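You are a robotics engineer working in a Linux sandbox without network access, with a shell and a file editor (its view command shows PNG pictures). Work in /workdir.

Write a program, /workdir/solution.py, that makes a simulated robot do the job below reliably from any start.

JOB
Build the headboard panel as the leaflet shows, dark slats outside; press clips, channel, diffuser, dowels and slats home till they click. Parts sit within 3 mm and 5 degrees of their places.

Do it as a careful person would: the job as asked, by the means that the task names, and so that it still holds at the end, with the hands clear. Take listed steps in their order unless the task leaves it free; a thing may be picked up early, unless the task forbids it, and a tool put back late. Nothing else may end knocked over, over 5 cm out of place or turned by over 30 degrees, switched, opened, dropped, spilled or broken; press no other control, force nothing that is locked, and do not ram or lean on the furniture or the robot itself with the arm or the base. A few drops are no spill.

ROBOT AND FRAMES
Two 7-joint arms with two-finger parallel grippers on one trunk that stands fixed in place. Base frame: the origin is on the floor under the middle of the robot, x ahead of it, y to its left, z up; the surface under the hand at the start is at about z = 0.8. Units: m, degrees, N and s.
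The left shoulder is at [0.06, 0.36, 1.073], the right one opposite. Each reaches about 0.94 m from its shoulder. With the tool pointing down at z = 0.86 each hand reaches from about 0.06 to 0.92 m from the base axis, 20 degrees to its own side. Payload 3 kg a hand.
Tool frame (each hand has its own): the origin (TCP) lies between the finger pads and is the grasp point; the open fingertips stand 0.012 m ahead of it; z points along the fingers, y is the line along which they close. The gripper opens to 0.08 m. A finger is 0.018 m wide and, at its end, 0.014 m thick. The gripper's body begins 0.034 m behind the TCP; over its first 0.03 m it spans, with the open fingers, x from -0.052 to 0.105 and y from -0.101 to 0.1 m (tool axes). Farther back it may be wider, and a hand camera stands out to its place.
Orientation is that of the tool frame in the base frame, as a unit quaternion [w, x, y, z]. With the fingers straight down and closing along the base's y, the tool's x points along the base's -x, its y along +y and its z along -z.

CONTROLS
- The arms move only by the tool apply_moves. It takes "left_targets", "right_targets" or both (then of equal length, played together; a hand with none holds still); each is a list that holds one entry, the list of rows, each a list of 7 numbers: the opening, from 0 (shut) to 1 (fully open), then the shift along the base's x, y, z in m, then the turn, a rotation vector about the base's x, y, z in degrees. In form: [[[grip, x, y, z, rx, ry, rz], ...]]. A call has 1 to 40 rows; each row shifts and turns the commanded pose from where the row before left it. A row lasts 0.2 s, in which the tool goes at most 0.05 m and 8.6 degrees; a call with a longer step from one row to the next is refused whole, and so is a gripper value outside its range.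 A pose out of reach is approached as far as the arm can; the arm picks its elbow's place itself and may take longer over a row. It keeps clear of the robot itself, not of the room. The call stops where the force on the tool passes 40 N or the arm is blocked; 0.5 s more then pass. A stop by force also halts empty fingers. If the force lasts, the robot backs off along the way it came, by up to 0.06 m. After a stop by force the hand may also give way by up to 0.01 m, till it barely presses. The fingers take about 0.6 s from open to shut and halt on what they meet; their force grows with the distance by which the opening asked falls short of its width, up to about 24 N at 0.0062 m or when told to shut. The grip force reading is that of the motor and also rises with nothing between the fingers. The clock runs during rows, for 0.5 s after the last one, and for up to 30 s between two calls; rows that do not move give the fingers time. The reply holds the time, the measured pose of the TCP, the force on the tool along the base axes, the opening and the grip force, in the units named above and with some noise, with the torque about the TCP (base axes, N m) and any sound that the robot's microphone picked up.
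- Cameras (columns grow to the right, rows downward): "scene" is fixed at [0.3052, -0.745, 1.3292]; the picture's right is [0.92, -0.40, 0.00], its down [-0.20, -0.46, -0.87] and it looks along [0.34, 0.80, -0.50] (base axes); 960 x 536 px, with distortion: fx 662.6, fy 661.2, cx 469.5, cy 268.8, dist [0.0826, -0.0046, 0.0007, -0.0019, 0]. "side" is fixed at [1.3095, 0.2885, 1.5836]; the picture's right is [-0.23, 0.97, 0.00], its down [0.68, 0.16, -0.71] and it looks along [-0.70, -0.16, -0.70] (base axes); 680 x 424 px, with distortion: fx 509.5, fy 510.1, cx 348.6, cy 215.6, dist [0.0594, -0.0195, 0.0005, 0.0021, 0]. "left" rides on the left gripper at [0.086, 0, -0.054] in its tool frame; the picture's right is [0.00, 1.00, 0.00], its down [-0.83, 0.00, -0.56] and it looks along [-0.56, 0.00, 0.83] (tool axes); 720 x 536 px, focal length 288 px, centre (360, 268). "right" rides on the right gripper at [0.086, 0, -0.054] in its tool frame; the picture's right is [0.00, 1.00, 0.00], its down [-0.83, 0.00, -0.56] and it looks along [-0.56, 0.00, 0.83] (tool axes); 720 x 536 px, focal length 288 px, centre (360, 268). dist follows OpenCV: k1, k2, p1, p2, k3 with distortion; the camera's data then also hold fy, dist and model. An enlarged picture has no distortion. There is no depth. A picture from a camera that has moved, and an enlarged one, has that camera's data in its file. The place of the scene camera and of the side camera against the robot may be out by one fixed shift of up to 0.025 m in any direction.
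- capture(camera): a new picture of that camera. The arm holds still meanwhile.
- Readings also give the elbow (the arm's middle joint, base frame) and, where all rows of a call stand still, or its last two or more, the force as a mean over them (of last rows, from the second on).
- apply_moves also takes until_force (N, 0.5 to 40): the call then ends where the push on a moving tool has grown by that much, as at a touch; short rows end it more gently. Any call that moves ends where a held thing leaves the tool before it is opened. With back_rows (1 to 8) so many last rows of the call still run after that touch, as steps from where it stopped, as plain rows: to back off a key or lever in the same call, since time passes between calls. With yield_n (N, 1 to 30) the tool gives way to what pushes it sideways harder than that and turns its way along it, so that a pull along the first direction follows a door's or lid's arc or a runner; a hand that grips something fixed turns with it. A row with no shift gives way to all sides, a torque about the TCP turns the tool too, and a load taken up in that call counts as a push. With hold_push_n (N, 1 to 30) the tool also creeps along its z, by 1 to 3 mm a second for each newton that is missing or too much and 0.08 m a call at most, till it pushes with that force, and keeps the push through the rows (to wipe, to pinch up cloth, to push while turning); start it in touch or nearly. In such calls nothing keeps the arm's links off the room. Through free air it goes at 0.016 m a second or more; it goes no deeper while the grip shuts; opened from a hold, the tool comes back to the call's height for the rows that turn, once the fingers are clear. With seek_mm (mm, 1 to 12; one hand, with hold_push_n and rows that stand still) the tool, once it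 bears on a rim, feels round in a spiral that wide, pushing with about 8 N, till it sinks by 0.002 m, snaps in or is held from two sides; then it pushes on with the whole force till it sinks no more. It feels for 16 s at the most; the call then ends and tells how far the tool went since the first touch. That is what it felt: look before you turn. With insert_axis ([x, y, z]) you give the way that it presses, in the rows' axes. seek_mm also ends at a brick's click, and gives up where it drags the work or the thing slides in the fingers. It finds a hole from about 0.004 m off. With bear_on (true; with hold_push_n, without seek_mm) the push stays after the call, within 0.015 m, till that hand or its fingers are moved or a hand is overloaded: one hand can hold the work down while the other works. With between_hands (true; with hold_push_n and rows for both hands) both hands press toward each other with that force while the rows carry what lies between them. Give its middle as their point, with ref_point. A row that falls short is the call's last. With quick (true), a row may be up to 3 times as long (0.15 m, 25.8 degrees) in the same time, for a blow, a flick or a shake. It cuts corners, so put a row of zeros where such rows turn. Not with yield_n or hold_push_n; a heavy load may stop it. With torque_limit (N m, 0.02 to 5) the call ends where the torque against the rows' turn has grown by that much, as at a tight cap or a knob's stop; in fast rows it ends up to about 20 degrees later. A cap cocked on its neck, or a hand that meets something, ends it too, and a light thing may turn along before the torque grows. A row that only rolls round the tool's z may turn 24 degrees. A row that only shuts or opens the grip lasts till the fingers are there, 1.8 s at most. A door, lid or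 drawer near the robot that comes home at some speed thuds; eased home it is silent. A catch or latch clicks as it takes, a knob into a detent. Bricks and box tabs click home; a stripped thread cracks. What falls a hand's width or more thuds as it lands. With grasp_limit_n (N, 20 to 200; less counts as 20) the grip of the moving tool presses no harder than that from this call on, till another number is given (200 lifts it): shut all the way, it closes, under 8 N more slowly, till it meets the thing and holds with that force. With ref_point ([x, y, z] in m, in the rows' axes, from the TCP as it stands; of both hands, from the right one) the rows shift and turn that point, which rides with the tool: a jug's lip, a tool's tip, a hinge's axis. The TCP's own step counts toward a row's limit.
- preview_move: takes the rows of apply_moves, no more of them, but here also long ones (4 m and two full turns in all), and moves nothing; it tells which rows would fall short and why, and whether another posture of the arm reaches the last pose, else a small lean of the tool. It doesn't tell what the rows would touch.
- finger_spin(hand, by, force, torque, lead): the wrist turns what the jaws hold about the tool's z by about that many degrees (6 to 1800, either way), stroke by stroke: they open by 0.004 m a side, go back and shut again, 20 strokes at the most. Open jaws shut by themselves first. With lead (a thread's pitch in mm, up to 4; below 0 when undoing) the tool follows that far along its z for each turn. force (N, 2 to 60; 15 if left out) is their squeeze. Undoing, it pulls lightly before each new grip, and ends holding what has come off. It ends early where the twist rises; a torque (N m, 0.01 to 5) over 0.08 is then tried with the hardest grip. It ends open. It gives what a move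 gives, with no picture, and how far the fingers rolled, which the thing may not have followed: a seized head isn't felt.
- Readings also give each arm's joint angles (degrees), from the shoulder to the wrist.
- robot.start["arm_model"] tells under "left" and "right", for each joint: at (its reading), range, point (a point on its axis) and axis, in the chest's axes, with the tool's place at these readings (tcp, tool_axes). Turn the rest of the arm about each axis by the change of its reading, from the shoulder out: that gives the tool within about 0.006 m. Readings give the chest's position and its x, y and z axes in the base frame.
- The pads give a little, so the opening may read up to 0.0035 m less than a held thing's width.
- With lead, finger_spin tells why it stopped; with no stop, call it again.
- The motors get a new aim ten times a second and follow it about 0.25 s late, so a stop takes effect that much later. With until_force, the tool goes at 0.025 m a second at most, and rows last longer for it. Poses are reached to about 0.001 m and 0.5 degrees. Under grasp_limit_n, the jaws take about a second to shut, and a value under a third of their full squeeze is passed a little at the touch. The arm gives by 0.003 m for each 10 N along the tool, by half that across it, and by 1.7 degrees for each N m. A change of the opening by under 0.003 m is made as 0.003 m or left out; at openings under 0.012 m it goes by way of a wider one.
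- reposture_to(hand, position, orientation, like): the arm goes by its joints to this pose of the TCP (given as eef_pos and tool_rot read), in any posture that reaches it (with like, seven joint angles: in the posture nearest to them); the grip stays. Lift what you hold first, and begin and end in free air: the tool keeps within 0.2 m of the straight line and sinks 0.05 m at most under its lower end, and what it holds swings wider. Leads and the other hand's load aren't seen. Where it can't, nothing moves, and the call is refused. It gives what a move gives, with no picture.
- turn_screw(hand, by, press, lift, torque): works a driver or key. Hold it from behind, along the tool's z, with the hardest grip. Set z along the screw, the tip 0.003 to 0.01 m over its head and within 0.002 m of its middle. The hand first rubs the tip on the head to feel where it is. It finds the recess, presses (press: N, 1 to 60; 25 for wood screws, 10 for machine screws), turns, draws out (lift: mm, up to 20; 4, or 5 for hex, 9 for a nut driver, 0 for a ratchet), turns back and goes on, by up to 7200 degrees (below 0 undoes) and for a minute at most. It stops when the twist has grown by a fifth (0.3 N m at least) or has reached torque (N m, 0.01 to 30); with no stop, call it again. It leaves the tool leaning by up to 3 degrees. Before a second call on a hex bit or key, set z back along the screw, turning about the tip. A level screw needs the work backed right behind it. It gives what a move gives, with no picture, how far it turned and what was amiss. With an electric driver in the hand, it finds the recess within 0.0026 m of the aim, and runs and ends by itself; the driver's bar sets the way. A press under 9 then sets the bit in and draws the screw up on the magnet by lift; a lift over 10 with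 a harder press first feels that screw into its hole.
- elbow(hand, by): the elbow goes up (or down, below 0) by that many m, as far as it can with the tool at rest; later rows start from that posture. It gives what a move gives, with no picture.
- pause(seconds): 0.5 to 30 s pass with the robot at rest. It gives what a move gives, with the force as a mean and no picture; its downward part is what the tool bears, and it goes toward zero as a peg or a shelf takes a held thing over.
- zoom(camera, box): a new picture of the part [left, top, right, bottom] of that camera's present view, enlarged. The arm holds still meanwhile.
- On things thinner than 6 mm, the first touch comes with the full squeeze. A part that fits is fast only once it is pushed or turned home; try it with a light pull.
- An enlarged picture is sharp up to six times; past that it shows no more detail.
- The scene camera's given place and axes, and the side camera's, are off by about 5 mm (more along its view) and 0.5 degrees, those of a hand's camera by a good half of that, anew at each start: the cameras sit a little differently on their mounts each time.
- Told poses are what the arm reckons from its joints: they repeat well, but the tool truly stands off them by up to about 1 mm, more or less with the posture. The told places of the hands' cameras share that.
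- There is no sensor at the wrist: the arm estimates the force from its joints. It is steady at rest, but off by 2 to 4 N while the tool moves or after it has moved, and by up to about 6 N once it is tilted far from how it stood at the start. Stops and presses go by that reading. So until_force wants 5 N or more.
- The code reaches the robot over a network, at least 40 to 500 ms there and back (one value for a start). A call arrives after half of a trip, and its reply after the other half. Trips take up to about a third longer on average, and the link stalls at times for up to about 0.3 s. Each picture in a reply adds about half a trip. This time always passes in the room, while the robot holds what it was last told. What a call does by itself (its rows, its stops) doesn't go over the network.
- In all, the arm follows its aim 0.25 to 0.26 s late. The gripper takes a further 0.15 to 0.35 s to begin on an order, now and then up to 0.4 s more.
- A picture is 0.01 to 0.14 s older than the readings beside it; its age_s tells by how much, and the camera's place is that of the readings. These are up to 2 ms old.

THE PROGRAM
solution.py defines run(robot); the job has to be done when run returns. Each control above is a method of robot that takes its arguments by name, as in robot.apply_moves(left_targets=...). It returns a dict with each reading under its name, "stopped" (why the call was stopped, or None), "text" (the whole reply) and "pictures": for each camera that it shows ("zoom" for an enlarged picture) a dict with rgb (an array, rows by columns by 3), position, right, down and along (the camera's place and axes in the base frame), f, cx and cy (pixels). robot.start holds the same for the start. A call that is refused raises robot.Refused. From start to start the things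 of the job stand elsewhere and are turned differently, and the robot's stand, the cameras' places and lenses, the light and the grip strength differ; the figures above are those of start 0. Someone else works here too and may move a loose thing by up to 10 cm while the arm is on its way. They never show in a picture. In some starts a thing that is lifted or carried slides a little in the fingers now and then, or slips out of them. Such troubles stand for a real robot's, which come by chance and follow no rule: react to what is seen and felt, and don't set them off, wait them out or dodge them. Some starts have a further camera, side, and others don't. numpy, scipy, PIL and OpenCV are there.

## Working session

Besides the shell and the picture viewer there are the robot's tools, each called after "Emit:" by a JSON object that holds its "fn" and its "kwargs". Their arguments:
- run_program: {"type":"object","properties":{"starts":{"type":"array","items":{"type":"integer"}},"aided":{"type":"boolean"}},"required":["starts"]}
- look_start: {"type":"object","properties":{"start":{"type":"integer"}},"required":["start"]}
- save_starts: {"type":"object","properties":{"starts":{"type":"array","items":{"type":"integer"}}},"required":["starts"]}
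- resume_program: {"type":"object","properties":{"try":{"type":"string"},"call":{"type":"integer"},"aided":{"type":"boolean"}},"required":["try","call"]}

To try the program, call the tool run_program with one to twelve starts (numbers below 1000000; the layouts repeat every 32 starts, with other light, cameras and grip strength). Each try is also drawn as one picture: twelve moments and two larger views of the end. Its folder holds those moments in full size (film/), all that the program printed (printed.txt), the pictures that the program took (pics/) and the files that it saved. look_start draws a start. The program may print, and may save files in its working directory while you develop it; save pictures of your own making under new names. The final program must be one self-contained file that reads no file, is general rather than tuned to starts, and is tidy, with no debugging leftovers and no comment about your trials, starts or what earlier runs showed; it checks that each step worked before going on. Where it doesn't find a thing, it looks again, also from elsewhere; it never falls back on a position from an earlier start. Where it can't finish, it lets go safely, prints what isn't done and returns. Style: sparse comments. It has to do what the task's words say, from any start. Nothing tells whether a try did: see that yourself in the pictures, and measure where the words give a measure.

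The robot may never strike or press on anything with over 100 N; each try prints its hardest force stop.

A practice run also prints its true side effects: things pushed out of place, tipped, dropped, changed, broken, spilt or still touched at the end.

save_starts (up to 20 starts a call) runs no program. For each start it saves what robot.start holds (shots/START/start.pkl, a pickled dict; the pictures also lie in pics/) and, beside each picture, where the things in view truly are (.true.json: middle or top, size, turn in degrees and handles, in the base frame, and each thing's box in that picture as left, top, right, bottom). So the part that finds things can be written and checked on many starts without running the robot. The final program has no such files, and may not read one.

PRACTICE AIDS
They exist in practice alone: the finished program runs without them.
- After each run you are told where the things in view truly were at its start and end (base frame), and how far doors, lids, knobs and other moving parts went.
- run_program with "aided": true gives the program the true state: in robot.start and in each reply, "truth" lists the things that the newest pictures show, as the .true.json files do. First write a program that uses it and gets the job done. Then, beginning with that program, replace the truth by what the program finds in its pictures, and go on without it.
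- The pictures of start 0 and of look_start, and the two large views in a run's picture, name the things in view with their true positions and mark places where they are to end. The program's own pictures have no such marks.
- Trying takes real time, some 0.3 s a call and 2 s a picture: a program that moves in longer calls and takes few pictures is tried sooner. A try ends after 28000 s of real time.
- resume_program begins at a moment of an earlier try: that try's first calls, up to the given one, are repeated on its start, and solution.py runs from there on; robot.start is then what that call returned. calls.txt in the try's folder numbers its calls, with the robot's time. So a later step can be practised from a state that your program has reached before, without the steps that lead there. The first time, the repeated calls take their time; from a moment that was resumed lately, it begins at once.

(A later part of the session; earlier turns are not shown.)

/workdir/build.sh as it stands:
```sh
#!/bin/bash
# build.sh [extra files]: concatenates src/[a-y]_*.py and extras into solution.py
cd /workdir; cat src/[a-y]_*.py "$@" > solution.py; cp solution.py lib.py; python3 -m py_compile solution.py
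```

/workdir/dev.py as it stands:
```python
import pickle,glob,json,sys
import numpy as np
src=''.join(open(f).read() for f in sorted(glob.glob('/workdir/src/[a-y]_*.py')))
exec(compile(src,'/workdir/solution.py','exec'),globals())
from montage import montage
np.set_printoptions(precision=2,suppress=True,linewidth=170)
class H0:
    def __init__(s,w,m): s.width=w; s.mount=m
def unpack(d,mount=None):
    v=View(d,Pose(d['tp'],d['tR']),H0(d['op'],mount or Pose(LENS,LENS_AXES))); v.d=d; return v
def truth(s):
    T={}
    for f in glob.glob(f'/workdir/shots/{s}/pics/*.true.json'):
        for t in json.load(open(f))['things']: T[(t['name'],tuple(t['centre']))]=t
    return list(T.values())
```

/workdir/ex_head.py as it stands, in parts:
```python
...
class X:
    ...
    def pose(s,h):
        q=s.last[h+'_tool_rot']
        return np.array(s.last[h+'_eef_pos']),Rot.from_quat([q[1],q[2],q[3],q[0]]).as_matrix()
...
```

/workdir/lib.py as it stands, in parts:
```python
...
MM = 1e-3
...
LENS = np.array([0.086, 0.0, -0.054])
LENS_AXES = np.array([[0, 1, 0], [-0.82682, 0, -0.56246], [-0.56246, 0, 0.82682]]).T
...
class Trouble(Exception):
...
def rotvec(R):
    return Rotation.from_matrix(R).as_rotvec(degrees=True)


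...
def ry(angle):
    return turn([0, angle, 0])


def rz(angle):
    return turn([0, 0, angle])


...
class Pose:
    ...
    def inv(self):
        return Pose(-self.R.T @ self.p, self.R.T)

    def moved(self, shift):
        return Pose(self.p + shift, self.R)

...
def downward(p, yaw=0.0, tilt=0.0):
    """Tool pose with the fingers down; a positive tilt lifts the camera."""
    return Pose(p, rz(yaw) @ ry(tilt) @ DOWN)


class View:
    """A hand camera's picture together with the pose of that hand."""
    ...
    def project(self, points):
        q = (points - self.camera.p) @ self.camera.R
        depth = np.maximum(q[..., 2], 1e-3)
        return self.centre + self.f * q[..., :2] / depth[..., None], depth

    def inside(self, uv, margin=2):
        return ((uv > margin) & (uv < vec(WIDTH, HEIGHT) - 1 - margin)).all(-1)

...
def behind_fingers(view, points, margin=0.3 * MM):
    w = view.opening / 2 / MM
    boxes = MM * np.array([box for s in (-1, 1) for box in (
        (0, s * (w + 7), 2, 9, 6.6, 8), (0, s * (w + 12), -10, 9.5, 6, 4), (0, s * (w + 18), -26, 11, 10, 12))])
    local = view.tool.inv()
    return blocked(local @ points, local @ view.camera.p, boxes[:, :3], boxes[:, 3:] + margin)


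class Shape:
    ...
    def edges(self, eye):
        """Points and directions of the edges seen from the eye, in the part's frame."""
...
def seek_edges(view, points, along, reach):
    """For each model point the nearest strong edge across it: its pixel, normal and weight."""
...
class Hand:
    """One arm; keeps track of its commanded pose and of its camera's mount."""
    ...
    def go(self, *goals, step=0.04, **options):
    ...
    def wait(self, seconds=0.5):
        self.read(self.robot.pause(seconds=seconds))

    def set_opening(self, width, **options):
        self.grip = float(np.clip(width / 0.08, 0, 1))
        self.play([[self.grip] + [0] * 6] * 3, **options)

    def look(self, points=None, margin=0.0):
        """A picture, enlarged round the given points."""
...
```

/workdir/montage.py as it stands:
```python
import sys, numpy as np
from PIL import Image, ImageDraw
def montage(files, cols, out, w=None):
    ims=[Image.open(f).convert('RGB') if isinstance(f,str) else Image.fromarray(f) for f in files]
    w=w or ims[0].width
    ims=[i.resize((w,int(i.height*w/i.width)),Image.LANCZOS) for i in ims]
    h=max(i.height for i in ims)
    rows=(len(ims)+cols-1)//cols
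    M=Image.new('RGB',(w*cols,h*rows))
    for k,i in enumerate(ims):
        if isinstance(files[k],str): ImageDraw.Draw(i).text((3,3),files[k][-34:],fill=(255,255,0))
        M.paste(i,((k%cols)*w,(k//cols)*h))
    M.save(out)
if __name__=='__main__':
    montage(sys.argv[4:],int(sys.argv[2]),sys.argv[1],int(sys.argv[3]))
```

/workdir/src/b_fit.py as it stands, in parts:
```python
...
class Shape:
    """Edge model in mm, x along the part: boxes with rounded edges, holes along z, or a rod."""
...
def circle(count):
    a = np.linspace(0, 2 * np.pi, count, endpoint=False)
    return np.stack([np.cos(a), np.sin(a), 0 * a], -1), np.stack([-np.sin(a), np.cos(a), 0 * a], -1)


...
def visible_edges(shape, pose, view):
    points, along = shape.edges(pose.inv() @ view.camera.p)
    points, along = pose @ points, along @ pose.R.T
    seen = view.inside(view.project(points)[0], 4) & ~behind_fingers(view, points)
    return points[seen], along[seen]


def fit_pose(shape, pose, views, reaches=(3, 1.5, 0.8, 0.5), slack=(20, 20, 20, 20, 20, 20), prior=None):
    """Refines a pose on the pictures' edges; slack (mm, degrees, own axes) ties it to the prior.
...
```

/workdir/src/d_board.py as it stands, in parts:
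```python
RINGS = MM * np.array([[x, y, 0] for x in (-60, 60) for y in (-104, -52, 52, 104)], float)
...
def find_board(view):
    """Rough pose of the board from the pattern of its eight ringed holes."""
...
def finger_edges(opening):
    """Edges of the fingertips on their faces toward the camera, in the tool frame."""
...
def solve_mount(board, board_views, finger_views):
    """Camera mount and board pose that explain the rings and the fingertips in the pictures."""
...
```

View /workdir/m.png

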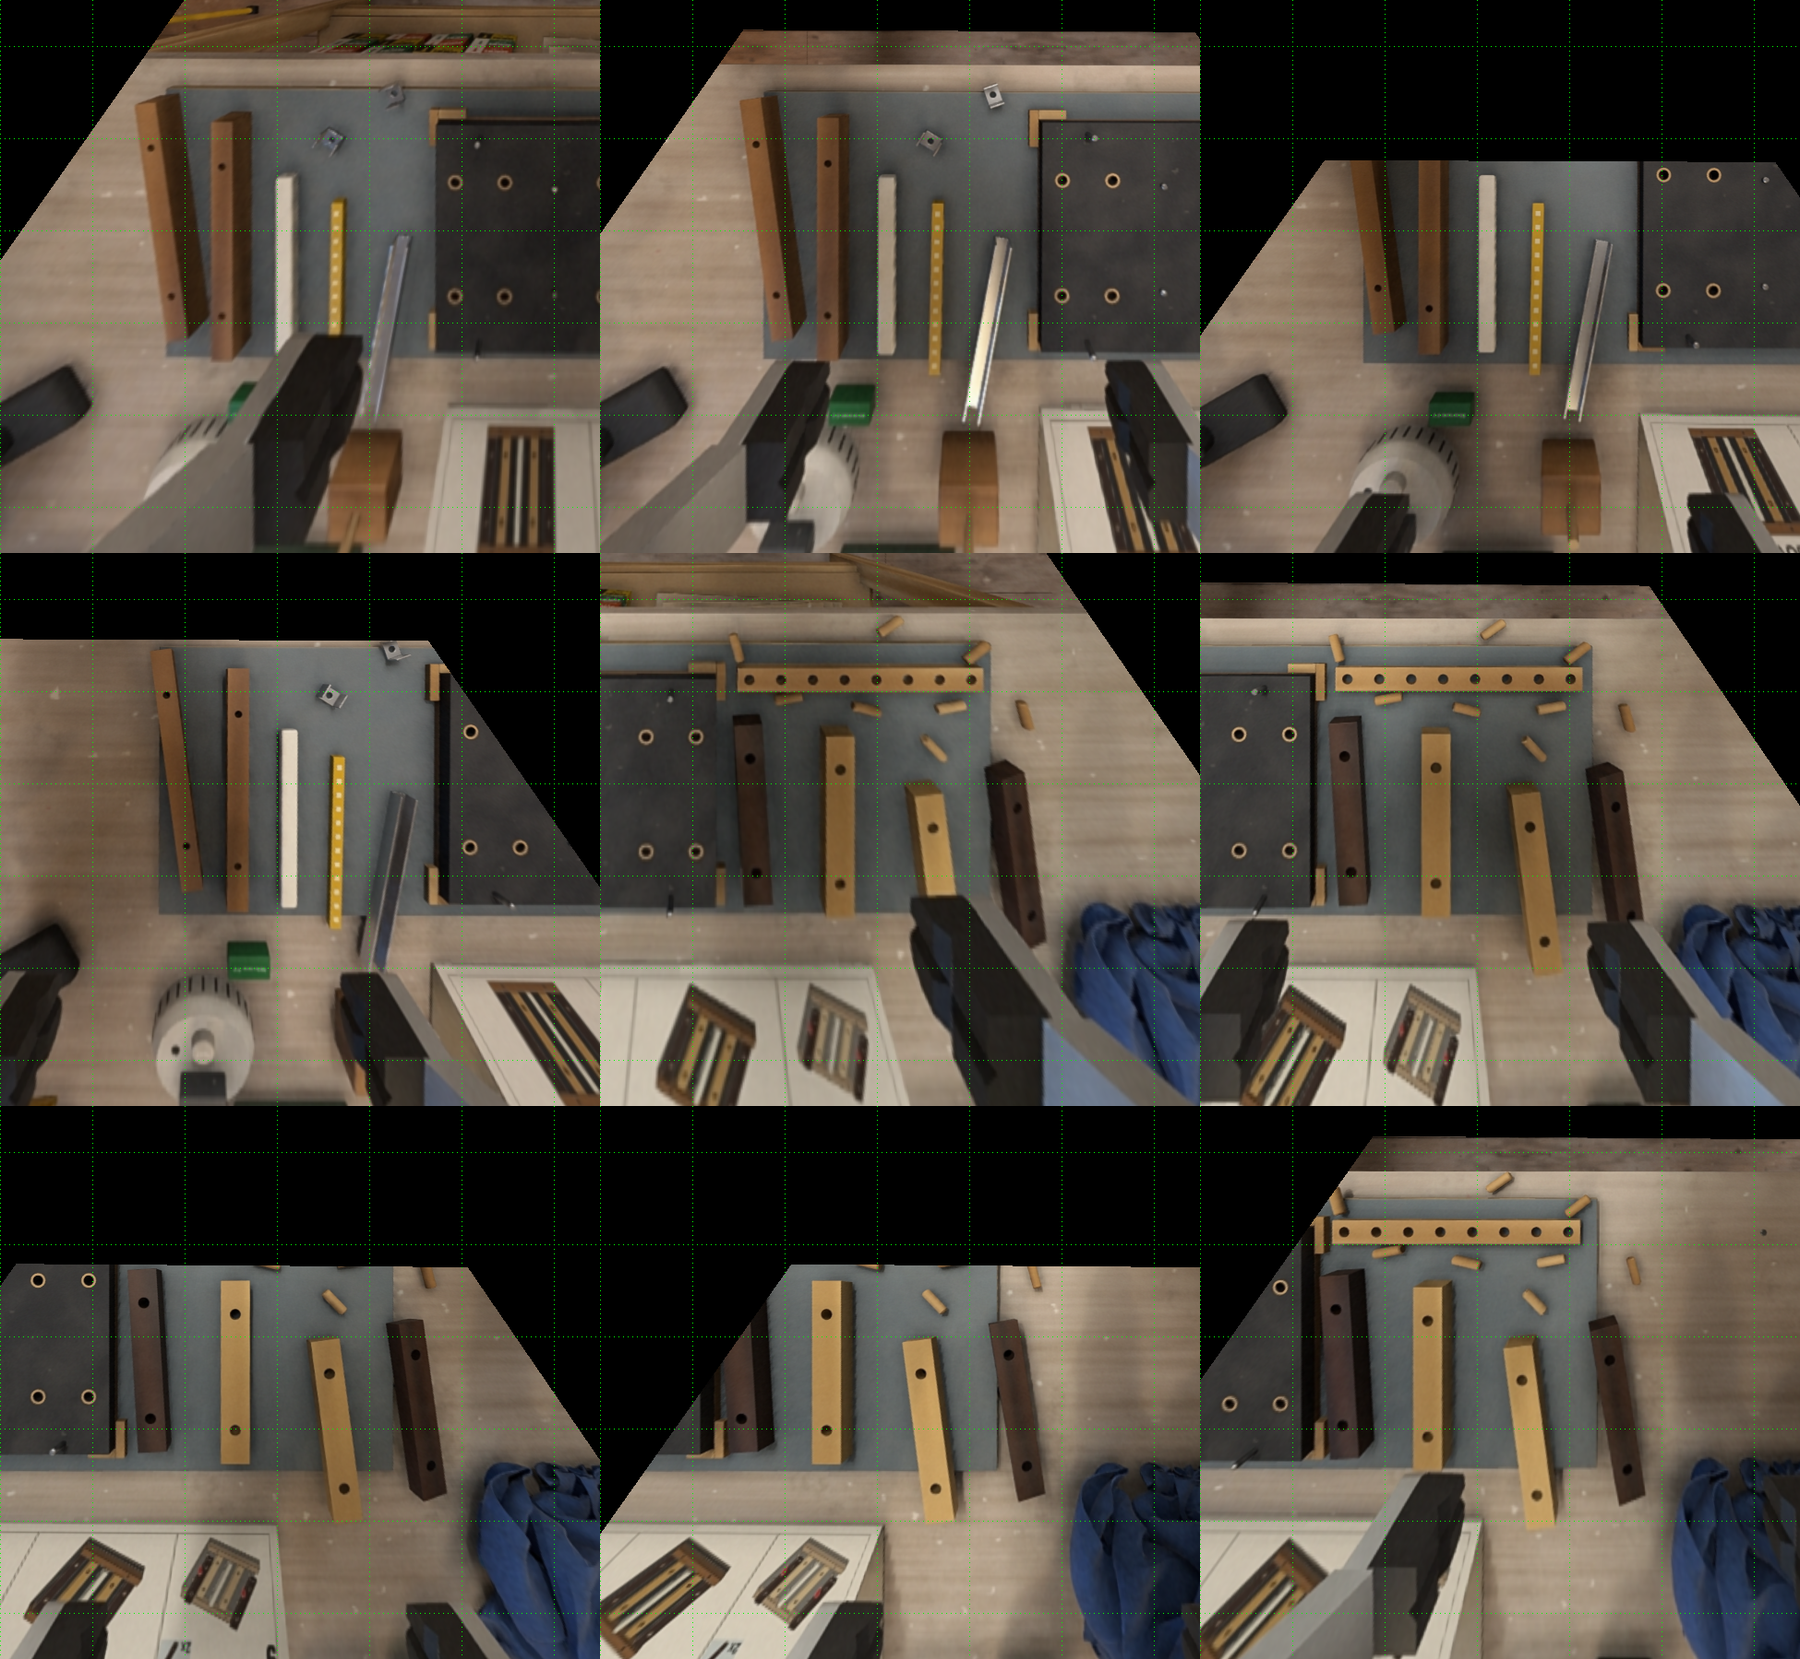

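```bash
cd /workdir; cat >> src/b_fit.py <<'EOF'
RAIL = Shape("rail", (250, 22, 22), holes=[(x, 4, -11, 11) for x in (-80, 80)])
CLIP = Shape("clip", (16, 22.6, 16), [(0, 0, -6, 16, 18.6, 4, 0.5), (0, -10.3, 0, 16, 2, 16, 0.6),
                                      (0, 10.3, 0, 16, 2, 16, 0.6)], holes=[(0, 3.5, -8, -4)])
CHANNEL = Shape("channel", (190, 18, 15), [(0, 0, -6.5, 190, 14, 2, 0.4), (0, -8, 0, 190, 2, 15, 0.5),
                                           (0, 8, 0, 190, 2, 15, 0.5)])
BAR = Shape("diode bar", (186, 12, 8), bevel=1.0)
DIFFUSER = Shape("diffuser", (190, 18, 13), [(0, 0, 1.5, 190, 18, 10, 3.0), (0, 0, -4, 188, 13.4, 5, 1.0)])
DOWEL = Shape("dowel", (30, 10, 10), bevel=1.2, rod=True)
PALE = Shape("pale slat", (190, 30, 18), holes=[(x, 6, -9, 9) for x in (-60, 60)])
DARK = Shape("dark slat", (190, 30, 18), holes=[(x, 6, -9, 9) for x in (-60, 60)])


EOF
cat >> dev.py <<'EOF'
def overlay(v,items,r=1):
    im=v.rgb.copy()
    for sh,p in items:
        P,T=visible_edges(sh,p,v)
        for u in v.project(P)[0]: cv2.circle(im,(int(round(u[0]*4)),int(round(u[1]*4))),r*4+2,(255,0,255),-1,cv2.LINE_AA,2)
    return im
def told_view(png,mount,w=.08):
    from PIL import Image
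    j=json.load(open(png[:-3]+'json')); j['rgb']=np.array(Image.open(png).convert('RGB'))
    R=Rotation.from_matrix(np.array([j['right'],j['down'],j['along']]).T@LENS_AXES.T).as_matrix()
    return View(j,Pose(j['position']-R@LENS,R),H0(w,mount))
def show(p): return '%s yaw %.1f rv %s'%(np.round(p.p*1e3,1),p.yaw,np.round(rotvec(rz(-p.yaw)@p.R)[:2],1))
EOF
cat > v2.py <<'EOF'
from dev import *
D=pickle.load(open(f'runs/006_start0/D.pkl','rb')); M={}
for h in('right','left'):
    V=[unpack(d) for d in D if d['hand']==h]
    M[h],B,_=solve_mount(find_board(V[0]),[v for v in V if v.d['tag']=='cal'],[v for v in V if v.d['tag']=='finger'][1:])
P='runs/003_start0/pics/'
out=[]
for f,h,sh,p in (('014','right',CLIP,Pose([.568,-.179,.817],rz(36))),('017','right',CHANNEL,Pose([.725,-.135,.8165])),('019','right',DIFFUSER,Pose([.725,-.239,.8155])),('022','right',BAR,Pose([.69,-.189,.813],rz(-6))),('025','right',CLIP,Pose([.525,-.082,.808],rz(-7)@ry(-90))),('028','left',DOWEL,Pose([.601,.326,.814],rz(68)))):
    v=told_view(P+f+'_zoom.png',M[h])
    q,Q=fit_pose(sh,p,[v],slack=(5,5,5,1,.1,.3) if sh is not CLIP else (5,)*6)
    print(sh.name,show(q),'%.2f'%Q); out.append(overlay(v,[(sh,q)]))
montage(out,3,'m.png',640)
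EOF
python3 v2.py
```

```text
clip [ 568.9 -179.5  818.4] yaw 35.7 rv [-0.3  0.1] 0.85
channel [ 726.6 -135.5  817.1] yaw 0.1 rv [-0.1 -0. ] 0.84
diffuser [ 727.1 -239.6  816.9] yaw 0.0 rv [ 0. -0.] 0.83
diode bar [ 688.1 -190.1  819.5] yaw -5.8 rv [-0.  0.] 0.91
clip [526.  -82.  809.2] yaw -121.1 rv [ 87.1 -55.8] 0.86
dowel [600.2 326.  813.4] yaw 67.9 rv [-0. -0.] 0.96
```

View /workdir/m.png

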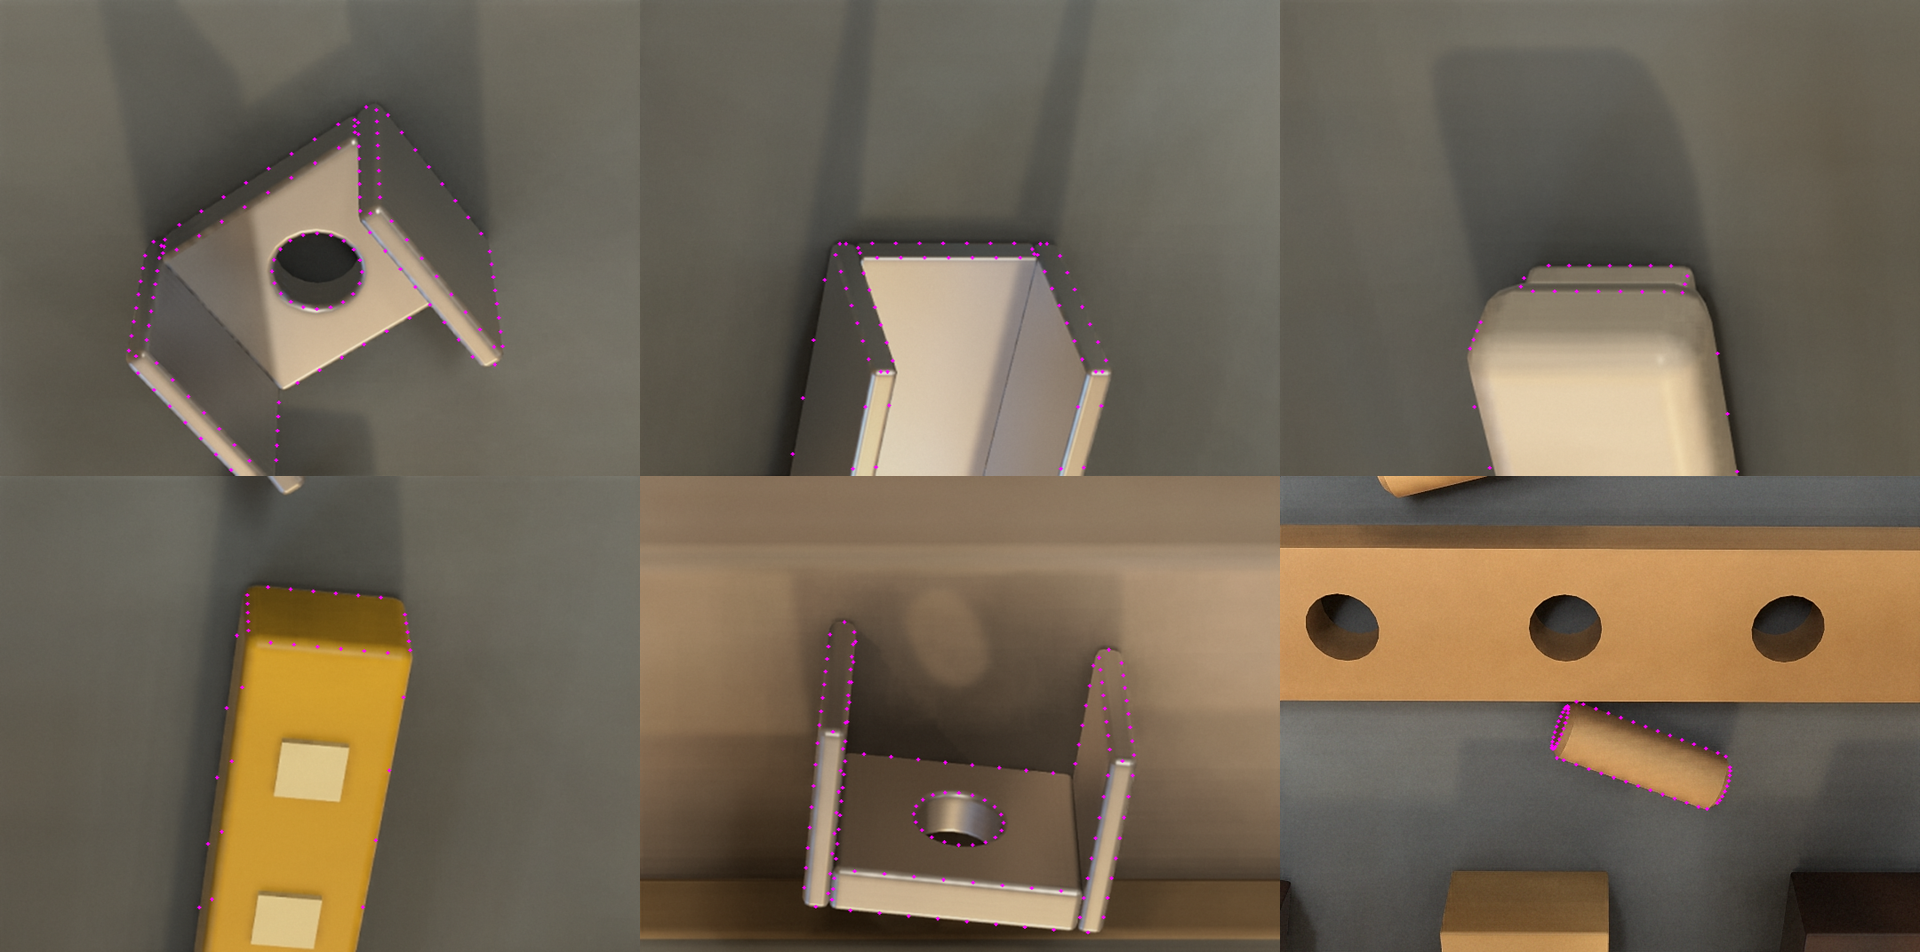

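```bash
cd /workdir; cat > src/f_job.py <<'EOF'
def calibrate(hand):
    """Finds the board with this hand and measures how its camera truly sits."""
    s, board = hand.side, None
    for x, y in ((0.48, 0.06), (0.56, 0.12), (0.42, 0.0), (0.58, 0.0)):
        hand.go(downward((x, s * y, 1.10)))
        board = find_board(hand.look())
        if board is not None:
            break
    else:
        raise Trouble("the board is not found")
    views, tips = [], []
    for shift, yaw, tilt in (((-.03, 0, .17), 0, 0), ((0, s * .03, .15), -s * 70, 0), ((-.03, s * .03, .15), s * 50, 0),
                             ((-.05, s * .04, .13), 0, -22), ((-.06, s * .05, .14), 0, 15), ((-.05, s * .04, .10), 0, 0)):
        hand.go(downward(board.p + shift, yaw, tilt))
        hand.wait()
        views.append(hand.look(board @ RINGS, 0.025))
    for opening in (0.03, 0.07):
        hand.set_opening(opening)
        hand.wait()
        tips.append(hand.look(hand.pose @ finger_edges(opening)[0], 0.012))
    hand.set_opening(0.08)
    hand.mount, hand.board, spread = solve_mount(board, views, tips)
    if spread > 0.3:
        raise Trouble("the %s camera cannot be calibrated" % hand.name)


EOF
cat > ex_util.py <<'EOF'
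import pickle,os,sys
def dump(o,n): pickle.dump(o,open(n,'wb'))
def pack(v,tag,h):
    return dict(tag=tag,hand=h.name,rgb=v.rgb,f=v.f,cx=v.centre[0]+.5,cy=v.centre[1]+.5,tp=v.tool.p,tR=v.tool.R,op=v.opening,mp=h.mount.p,mR=h.mount.R)
def show(p): return '%s yaw %.1f rv %s'%(np.round(p.p*1e3,1),p.yaw,np.round(rotvec(rz(-p.yaw)@p.R)[:2],1))
LOG=open('log.txt','w',buffering=1)
def log(*a): print(*a,file=LOG)
def setup(robot,key):
    L,R=Hand(robot,'left'),Hand(robot,'right'); f='/workdir/calib_%s.pkl'%key
    if os.path.exists(f):
        for h,c in zip((L,R),pickle.load(open(f,'rb'))): h.mount=Pose(*c[:2]); h.board=Pose(*c[2:])
    else:
        for h in (L,R): h.go(downward([.42,h.side*.42,1.10]))
        for h in (R,L):
            calibrate(h); h.go(downward([.42,h.side*.42,1.10]))
        dump([(h.mount.p,h.mount.R,h.board.p,h.board.R) for h in (L,R)],'calib.pkl')
    return L,R
EOF
sed -i "s/mount or Pose(LENS,LENS_AXES)/mount or (Pose(d['mp'],d['mR']) if 'mp' in d else Pose(LENS,LENS_AXES))/" dev.py
cat > ex2.py <<'EOF'
def run(robot):
    L,R=setup(robot,'0'); D=[]
    def views(h,tag,pts,m,offs=((.06,0,.09),(-.0,.06,.08),(.03,-.06,.08))):
        c=np.mean(np.reshape(pts,(-1,3)),0)
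        for o in offs:
            h.go(downward(c+o)); h.wait(); D.append(pack(h.look(pts,m),tag,h))
    views(R,'clip',[.568,-.179,.817],.02)
    views(R,'channel',[.645,-.135,.817],.025)
    views(R,'bar',[.612,-.181,.817],.025)
    views(R,'diffuser',[.645,-.239,.817],.025)
    views(R,'rail',[.595,-.295,.82],.04)
    views(R,'pin',[.582,-.03,.835],.02)
    views(R,'stud',[.635,.05,.83],.015)
    views(R,'ring',[.63,-.002,.827],.015,((.09,0,.07),(.06,0,.07),(.03,0,.07)))
    R.go(downward([.42,-.42,1.1]))
    views(L,'dowel',[.601,.326,.814],.025)
    views(L,'slat',[.655,.31,.818],.04)
    views(L,'rack',[.575,.22,.818],.06)
    views(L,'leaf',[.88,.35,.88],.2,((-.2,.1,.15),(-.2,.2,.15),(-.1,.25,.15)))
    dump(D,'D.pkl')
EOF
./build.sh ex_util.py ex2.py
```

```text
(no output)
```

Emit:
{"fn": "run_program", "kwargs": {"starts": [0]}}

```text
start 0: the program ran to its end; ended at 169 s after 167 calls; force stops 0; side effects: none; picture: runs/007_start0/film.png
truly, at the start (base frame, m): oak edge rail middle [0.69, -0.295, 0.82], turned 0.0 degrees; oak edge rail middle [0.69, -0.35, 0.82], turned 0.0 degrees; yellow diode bar middle [0.69, -0.189, 0.813], turned -96.0 degrees; steel channel clip middle [0.525, -0.082, 0.808], turned -97.0 degrees; steel channel clip middle [0.568, -0.179, 0.817], turned -54.0 degrees; aluminium light channel middle [0.725, -0.135, 0.816], turned -90.0 degrees; opal diffuser middle [0.725, -0.239, 0.815], turned -90.0 degrees; slat dowel middle [0.557, 0.525, 0.805], turned 105.0 degrees; slat dowel middle [0.784, 0.536, 0.805], turned 42.0 degrees; slat dowel middle [0.643, 0.421, 0.814], turned 80.0 degrees; slat dowel middle [0.668, 0.51, 0.805], turned 162.0 degrees; slat dowel middle [0.532, 0.24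, 0.811], turned 143.0 degrees; slat dowel middle [0.548, 0.301, 0.814], turned 14.0 degrees; slat dowel middle [0.601, 0.326, 0.814], turned -22.0 degrees; slat dowel middle [0.526, 0.016, 0.805], turned 16.0 degrees; pale oak slat middle [0.766, 0.444, 0.818], turned 106.0 degrees
truly, at the end (base frame, m): oak edge rail middle [0.69, -0.295, 0.82], turned 0.0 degrees; oak edge rail middle [0.69, -0.35, 0.82], turned 0.0 degrees; yellow diode bar middle [0.69, -0.189, 0.813], turned -96.0 degrees; steel channel clip middle [0.525, -0.082, 0.808], turned -97.0 degrees; steel channel clip middle [0.568, -0.179, 0.817], turned -54.0 degrees; aluminium light channel middle [0.725, -0.135, 0.816], turned -90.0 degrees; opal diffuser middle [0.725, -0.239, 0.815], turned -90.0 degrees; slat dowel middle [0.557, 0.525, 0.805], turned 105.0 degrees; slat dowel middle [0.784, 0.536, 0.805], turned 42.0 degrees; slat dowel middle [0.643, 0.421, 0.814], turned 80.0 degrees; slat dowel middle [0.668, 0.51, 0.805], turned 162.0 degrees; slat dowel middle [0.532, 0.24, 0.811], turned 143.0 degrees; slat dowel middle [0.548, 0.301, 0.814], turned 14.0 degrees; slat dowel middle [0.601, 0.326, 0.814], turned -22.0 degrees; slat dowel middle [0.526, 0.016, 0.805], turned 16.0 degrees; pale oak slat middle [0.766, 0.444, 0.818], turned 106.0 degrees
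```

```bash
cd /workdir; cp runs/007_start0/calib.pkl calib_0.pkl; cat > dims.py <<'EOF'
from dev import *
D=pickle.load(open(f'runs/007_start0/D.pkl','rb'))
def go(tag,make,d,pose,slack):
    V=[unpack(x) for x in D if x['tag']==tag]; d=np.array(d,float); prior=pose
    for it in range(6):
        sh=make(*d); pose,Q=fit_pose(sh,pose,V,reaches=(2,1,.5) if it<2 else (.6,.4),slack=slack,prior=prior)
        obs=[]
        for v in V:
            eye=pose.inv()@v.camera.p; P,T=sh.edges(eye); dP=[]
            for k in range(len(d)):
                for e in(1e-3,-1e-3):
                    P2=make(*(d+np.eye(len(d))[k]*e)).edges(eye)[0]
                    if len(P2)==len(P): dP.append((P2-P)/e); break
                else: dP.append(P*0)
            m=v.inside(v.project(pose@P)[0],8)&~behind_fingers(v,pose@P)
            obs.append((v,P[m],np.array(dP)[:,m],*seek_edges(v,pose@P[m],T[m]@pose.R.T,(1 if it<2 else .5)*MM)))
        def res(x):
            r=[]
            for v,P,dP,t,n,w in obs:
                q=Pose(pose.p+x[:3]*MM,pose.R)@(P+np.tensordot(x[3:],dP,1)); uv,z=v.project(q)
                r.append(((uv-t)*n).sum(1)*z/v.f/MM*w)
            return np.concatenate(r+[x[3:]*.05])
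        x=least_squares(res,np.zeros(3+len(d)),loss='cauchy',f_scale=.15).x; d=d+x[3:]; pose=pose.moved(x[:3]*MM)
    print(tag,d,show(pose),'%.2f'%Q)
    return [overlay(v,[(make(*d),pose)]) for v in V]
o=[]
go('clip',lambda L,W,H,t,b,r:Shape('',(L,W,H),[(0,0,-H/2+b/2,L,W-2*t,b,.5),(0,-(W-t)/2,0,L,t,H,.6),(0,(W-t)/2,0,L,t,H,.6)],holes=[(0,r,-H/2,b-H/2)]),(16,22.6,16,2,4,3.5),Pose([.568,-.179,.817],rz(36)),(5,5,5,.1,.1,3))
go('channel',lambda W,H,t,b:Shape('',(190,W,H),[(0,0,-H/2+b/2,190,W-2*t,b,.4),(0,-(W-t)/2,0,190,t,H,.5),(0,(W-t)/2,0,190,t,H,.5)]),(18,15,2,2),Pose([.725,-.135,.8165]),(5,5,5,.1,.1,3))
go('bar',lambda W,H:Shape('',(186,W,H),bevel=1),(12,8),Pose([.69,-.189,.813],rz(-6)),(5,5,5,.1,.1,3))
o+=go('diffuser',lambda W,h,r,w,l:Shape('',(190,W,13),[(0,0,6.5-h/2,190,W,h,r),(0,0,-4,l,w,5,1)]),(18,10,3,13.4,188),Pose([.725,-.239,.8155]),(5,5,5,.1,.1,3))[::2]
go('rail',lambda W,H,x,r:Shape('',(250,W,H),holes=[(-x,r,-H/2,H/2)]),(22,22,80,4),Pose([.69,-.295,.82]),(5,5,5,.1,.1,3))
go('slat',lambda W,H,x,r:Shape('',(190,W,H),holes=[(-x,r,-H/2,H/2)]),(30,18,60,6),Pose([.725,.31,.818]),(5,5,5,.1,.1,3))
go('dowel',lambda L,W,c:Shape('',(L,W,W),bevel=c,rod=True),(30,10,1.2),Pose([.601,.326,.814],rz(68)),(5,5,5,.1,.1,3))
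o+=go('rack',lambda L,W,H,x,p,r:Shape('',(L,W,H),holes=[(x+k*p,r,-H/2,H/2) for k in range(8)]),(265,26,10,-120,34.5,6),Pose([.575,.33,.814],rz(90)),(5,5,5,.1,.1,3))[:1]
o+=go('pin',lambda L,W,c:Shape('',(L,W,W),bevel=c,rod=True),(16,6,1),Pose([.582,-.03,.835],ry(90)),(5,5,5,.1,.1,.1))[:2]
o+=go('stud',lambda L,W,c:Shape('',(L,W,W),bevel=c,rod=True),(5,6,1),Pose([.635,.05,.829],ry(90)),(5,5,5,.1,.1,.1))[1:2]
o+=[d['rgb'] for d in D if d['tag']=='ring'][::2]
o+=[d['rgb'] for d in D if d['tag']=='leaf'][1:2]
montage(o,3,'m.png',520)
EOF
python3 dims.py
```

```text
clip [15.81 22.7  16.    1.91  3.29  3.59] [ 568.5 -179.7  817.3] yaw 36.1 rv [-0. -0.] 0.78/workdir/solution.py:160: RuntimeWarning: invalid value encountered in sqrt
  count = int(np.clip(np.sqrt(reach / MM) * 3, 1, 30))
Traceback (most recent call last):
  File "/workdir/dims.py", line 28, in <module>
    go('channel',lambda W,H,t,b:Shape('',(190,W,H),[(0,0,-H/2+b/2,190,W-2*t,b,.4),(0,-(W-t)/2,0,190,t,H,.5),(0,(W-t)/2,0,190,t,H,.5)]),(18,15,2,2),Pose([.725,-.135,.8165]),(5,5,5,.1,.1,3))
    ~~^^^^^^^^^^^^^^^^^^^^^^^^^^^^^^^^^^^^^^^^^^^^^^^^^^^^^^^^^^^^^^^^^^^^^^^^^^^^^^^^^^^^^^^^^^^^^^^^^^^^^^^^^^^^^^^^^^^^^^^^^^^^^^^^^^^^^^^^^^^^^^^^^^^^^^^^^^^^^^^^^^^^^^^^^^^^^^^^^^^^^^
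  File "/workdir/dims.py", line 6, in go
    sh=make(*d); pose,Q=fit_pose(sh,pose,V,reaches=(2,1,.5) if it<2 else (.6,.4),slack=slack,prior=prior)
  File "/workdir/dims.py", line 28, in <lambda>
    go('channel',lambda W,H,t,b:Shape('',(190,W,H),[(0,0,-H/2+b/2,190,W-2*t,b,.4),(0,-(W-t)/2,0,190,t,H,.5),(0,(W-t)/2,0,190,t,H,.5)]),(18,15,2,2),Pose([.725,-.135,.8165]),(5,5,5,.1,.1,3))
                                ~~~~~^^^^^^^^^^^^^^^^^^^^^^^^^^^^^^^^^^^^^^^^^^^^^^^^^^^^^^^^^^^^^^^^^^^^^^^^^^^^^^^^^^^^^^^^^^^^^^^^^
  File "/workdir/solution.py", line 160, in __init__
    count = int(np.clip(np.sqrt(reach / MM) * 3, 1, 30))
ValueError: cannot convert float NaN to integer
```

View /workdir/m.png

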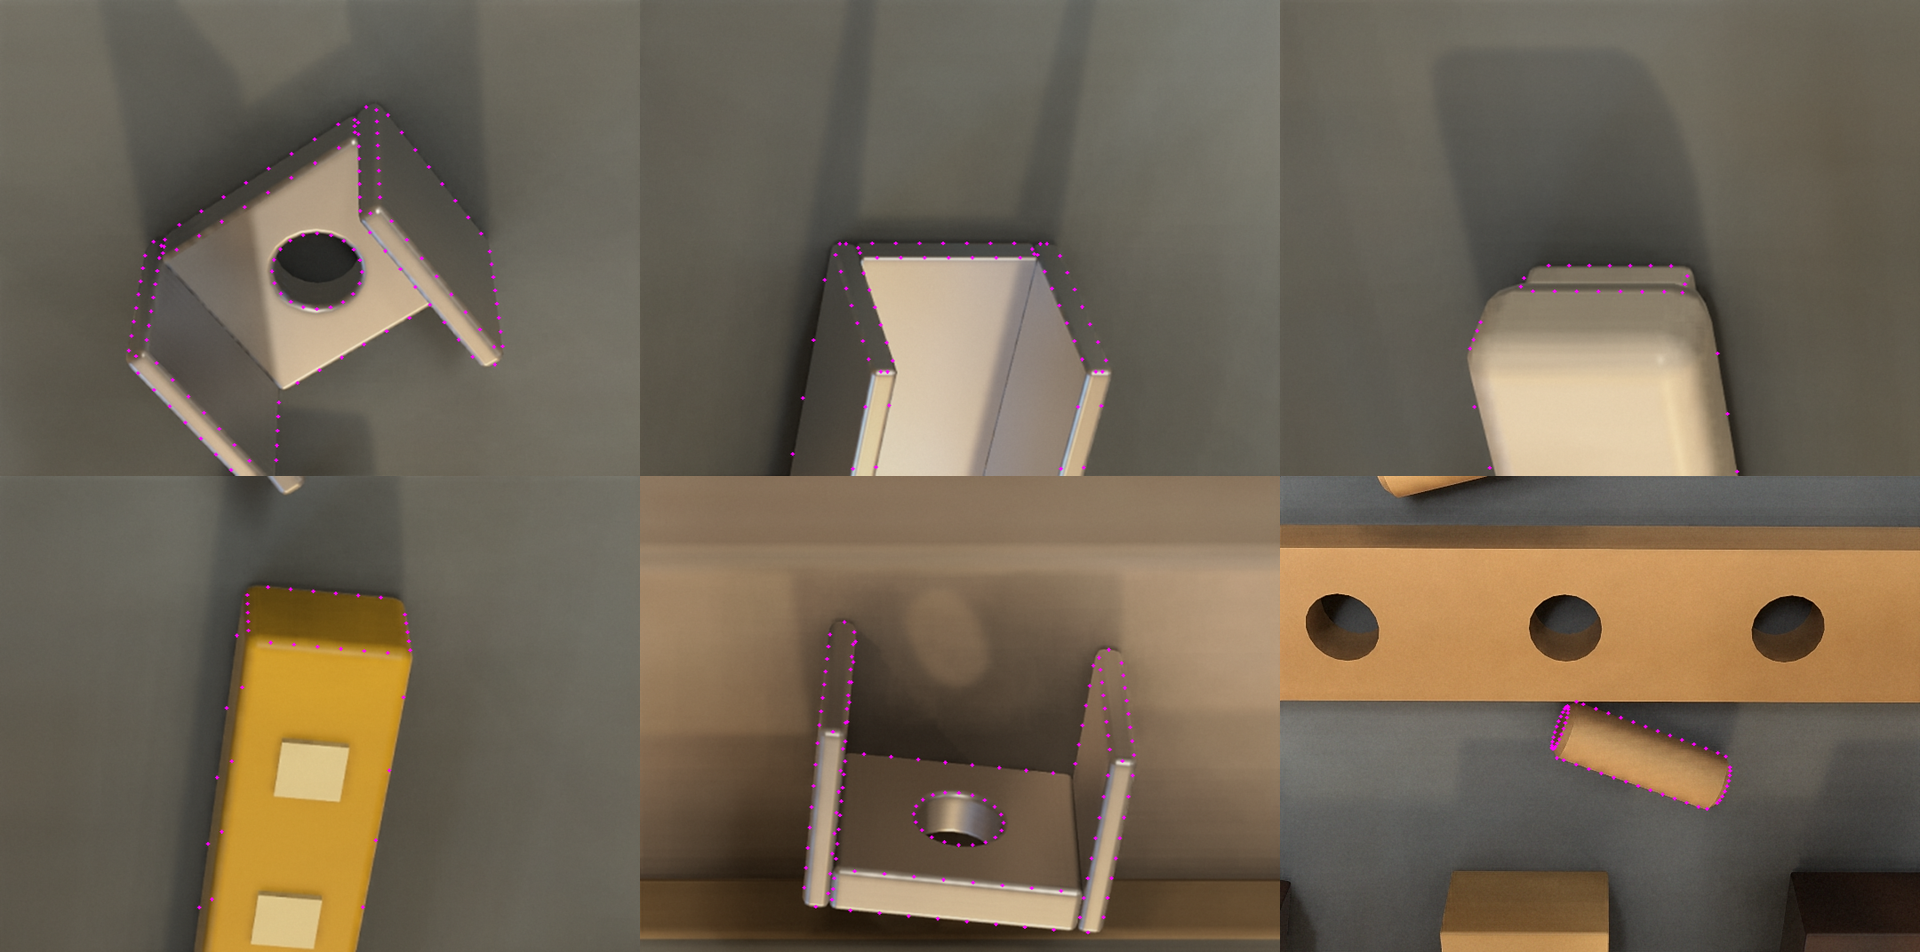

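```bash
cd /workdir; sed -i 's/np.sqrt(reach \/ MM) \* 3/np.sqrt(abs(reach) \/ MM) * 3/' src/b_fit.py; sed -i 's/x\[3:\]\*.05/x[3:]*.15/; s/(18,15,2,2)/(18,15,1.6,1.6)/' dims.py; python3 dims.py
```

```text
clip [15.81 22.71 15.99  1.92  3.29  3.59] [ 568.5 -179.7  817.3] yaw 36.1 rv [-0. -0.] 0.79
channel [18.23 13.86  2.03  0.24] [ 725.5 -135.8  816.8] yaw 0.0 rv [0. 0.] 0.74
bar [12.83  7.68] [ 690.8 -189.6  813.2] yaw -5.7 rv [-0. -0.] 0.79
diffuser [ 17.79  10.68   3.4   14.43 188.71] [ 725.2 -239.7  815.9] yaw 0.2 rv [-0. -0.] 0.75
rail [22.11 21.74 77.94  3.68] [ 690.4 -295.6  819.9] yaw 0.1 rv [0.  0.1] 0.80
slat [30.49 17.28 60.05  6.47] [724.6 310.8 818.8] yaw 0.0 rv [-0. -0.] 0.53
dowel [30.1  10.02  1.28] [601.1 325.4 813.8] yaw 67.6 rv [0. 0.] 0.95
rack [ 265.08   25.45    9.88 -119.84   33.98    5.48] [574.7 330.8 814.3] yaw 90.1 rv [ 0.  -0.1] 0.94
pin [17.2   6.05  1.02] [583.  -28.6 834.5] yaw -15.2 rv [-11.9  89.4] 0.68
stud [4.81 5.77 0.87] [635.8  49.3 828.6] yaw -172.9 rv [-123.6    7.6] 0.80
```

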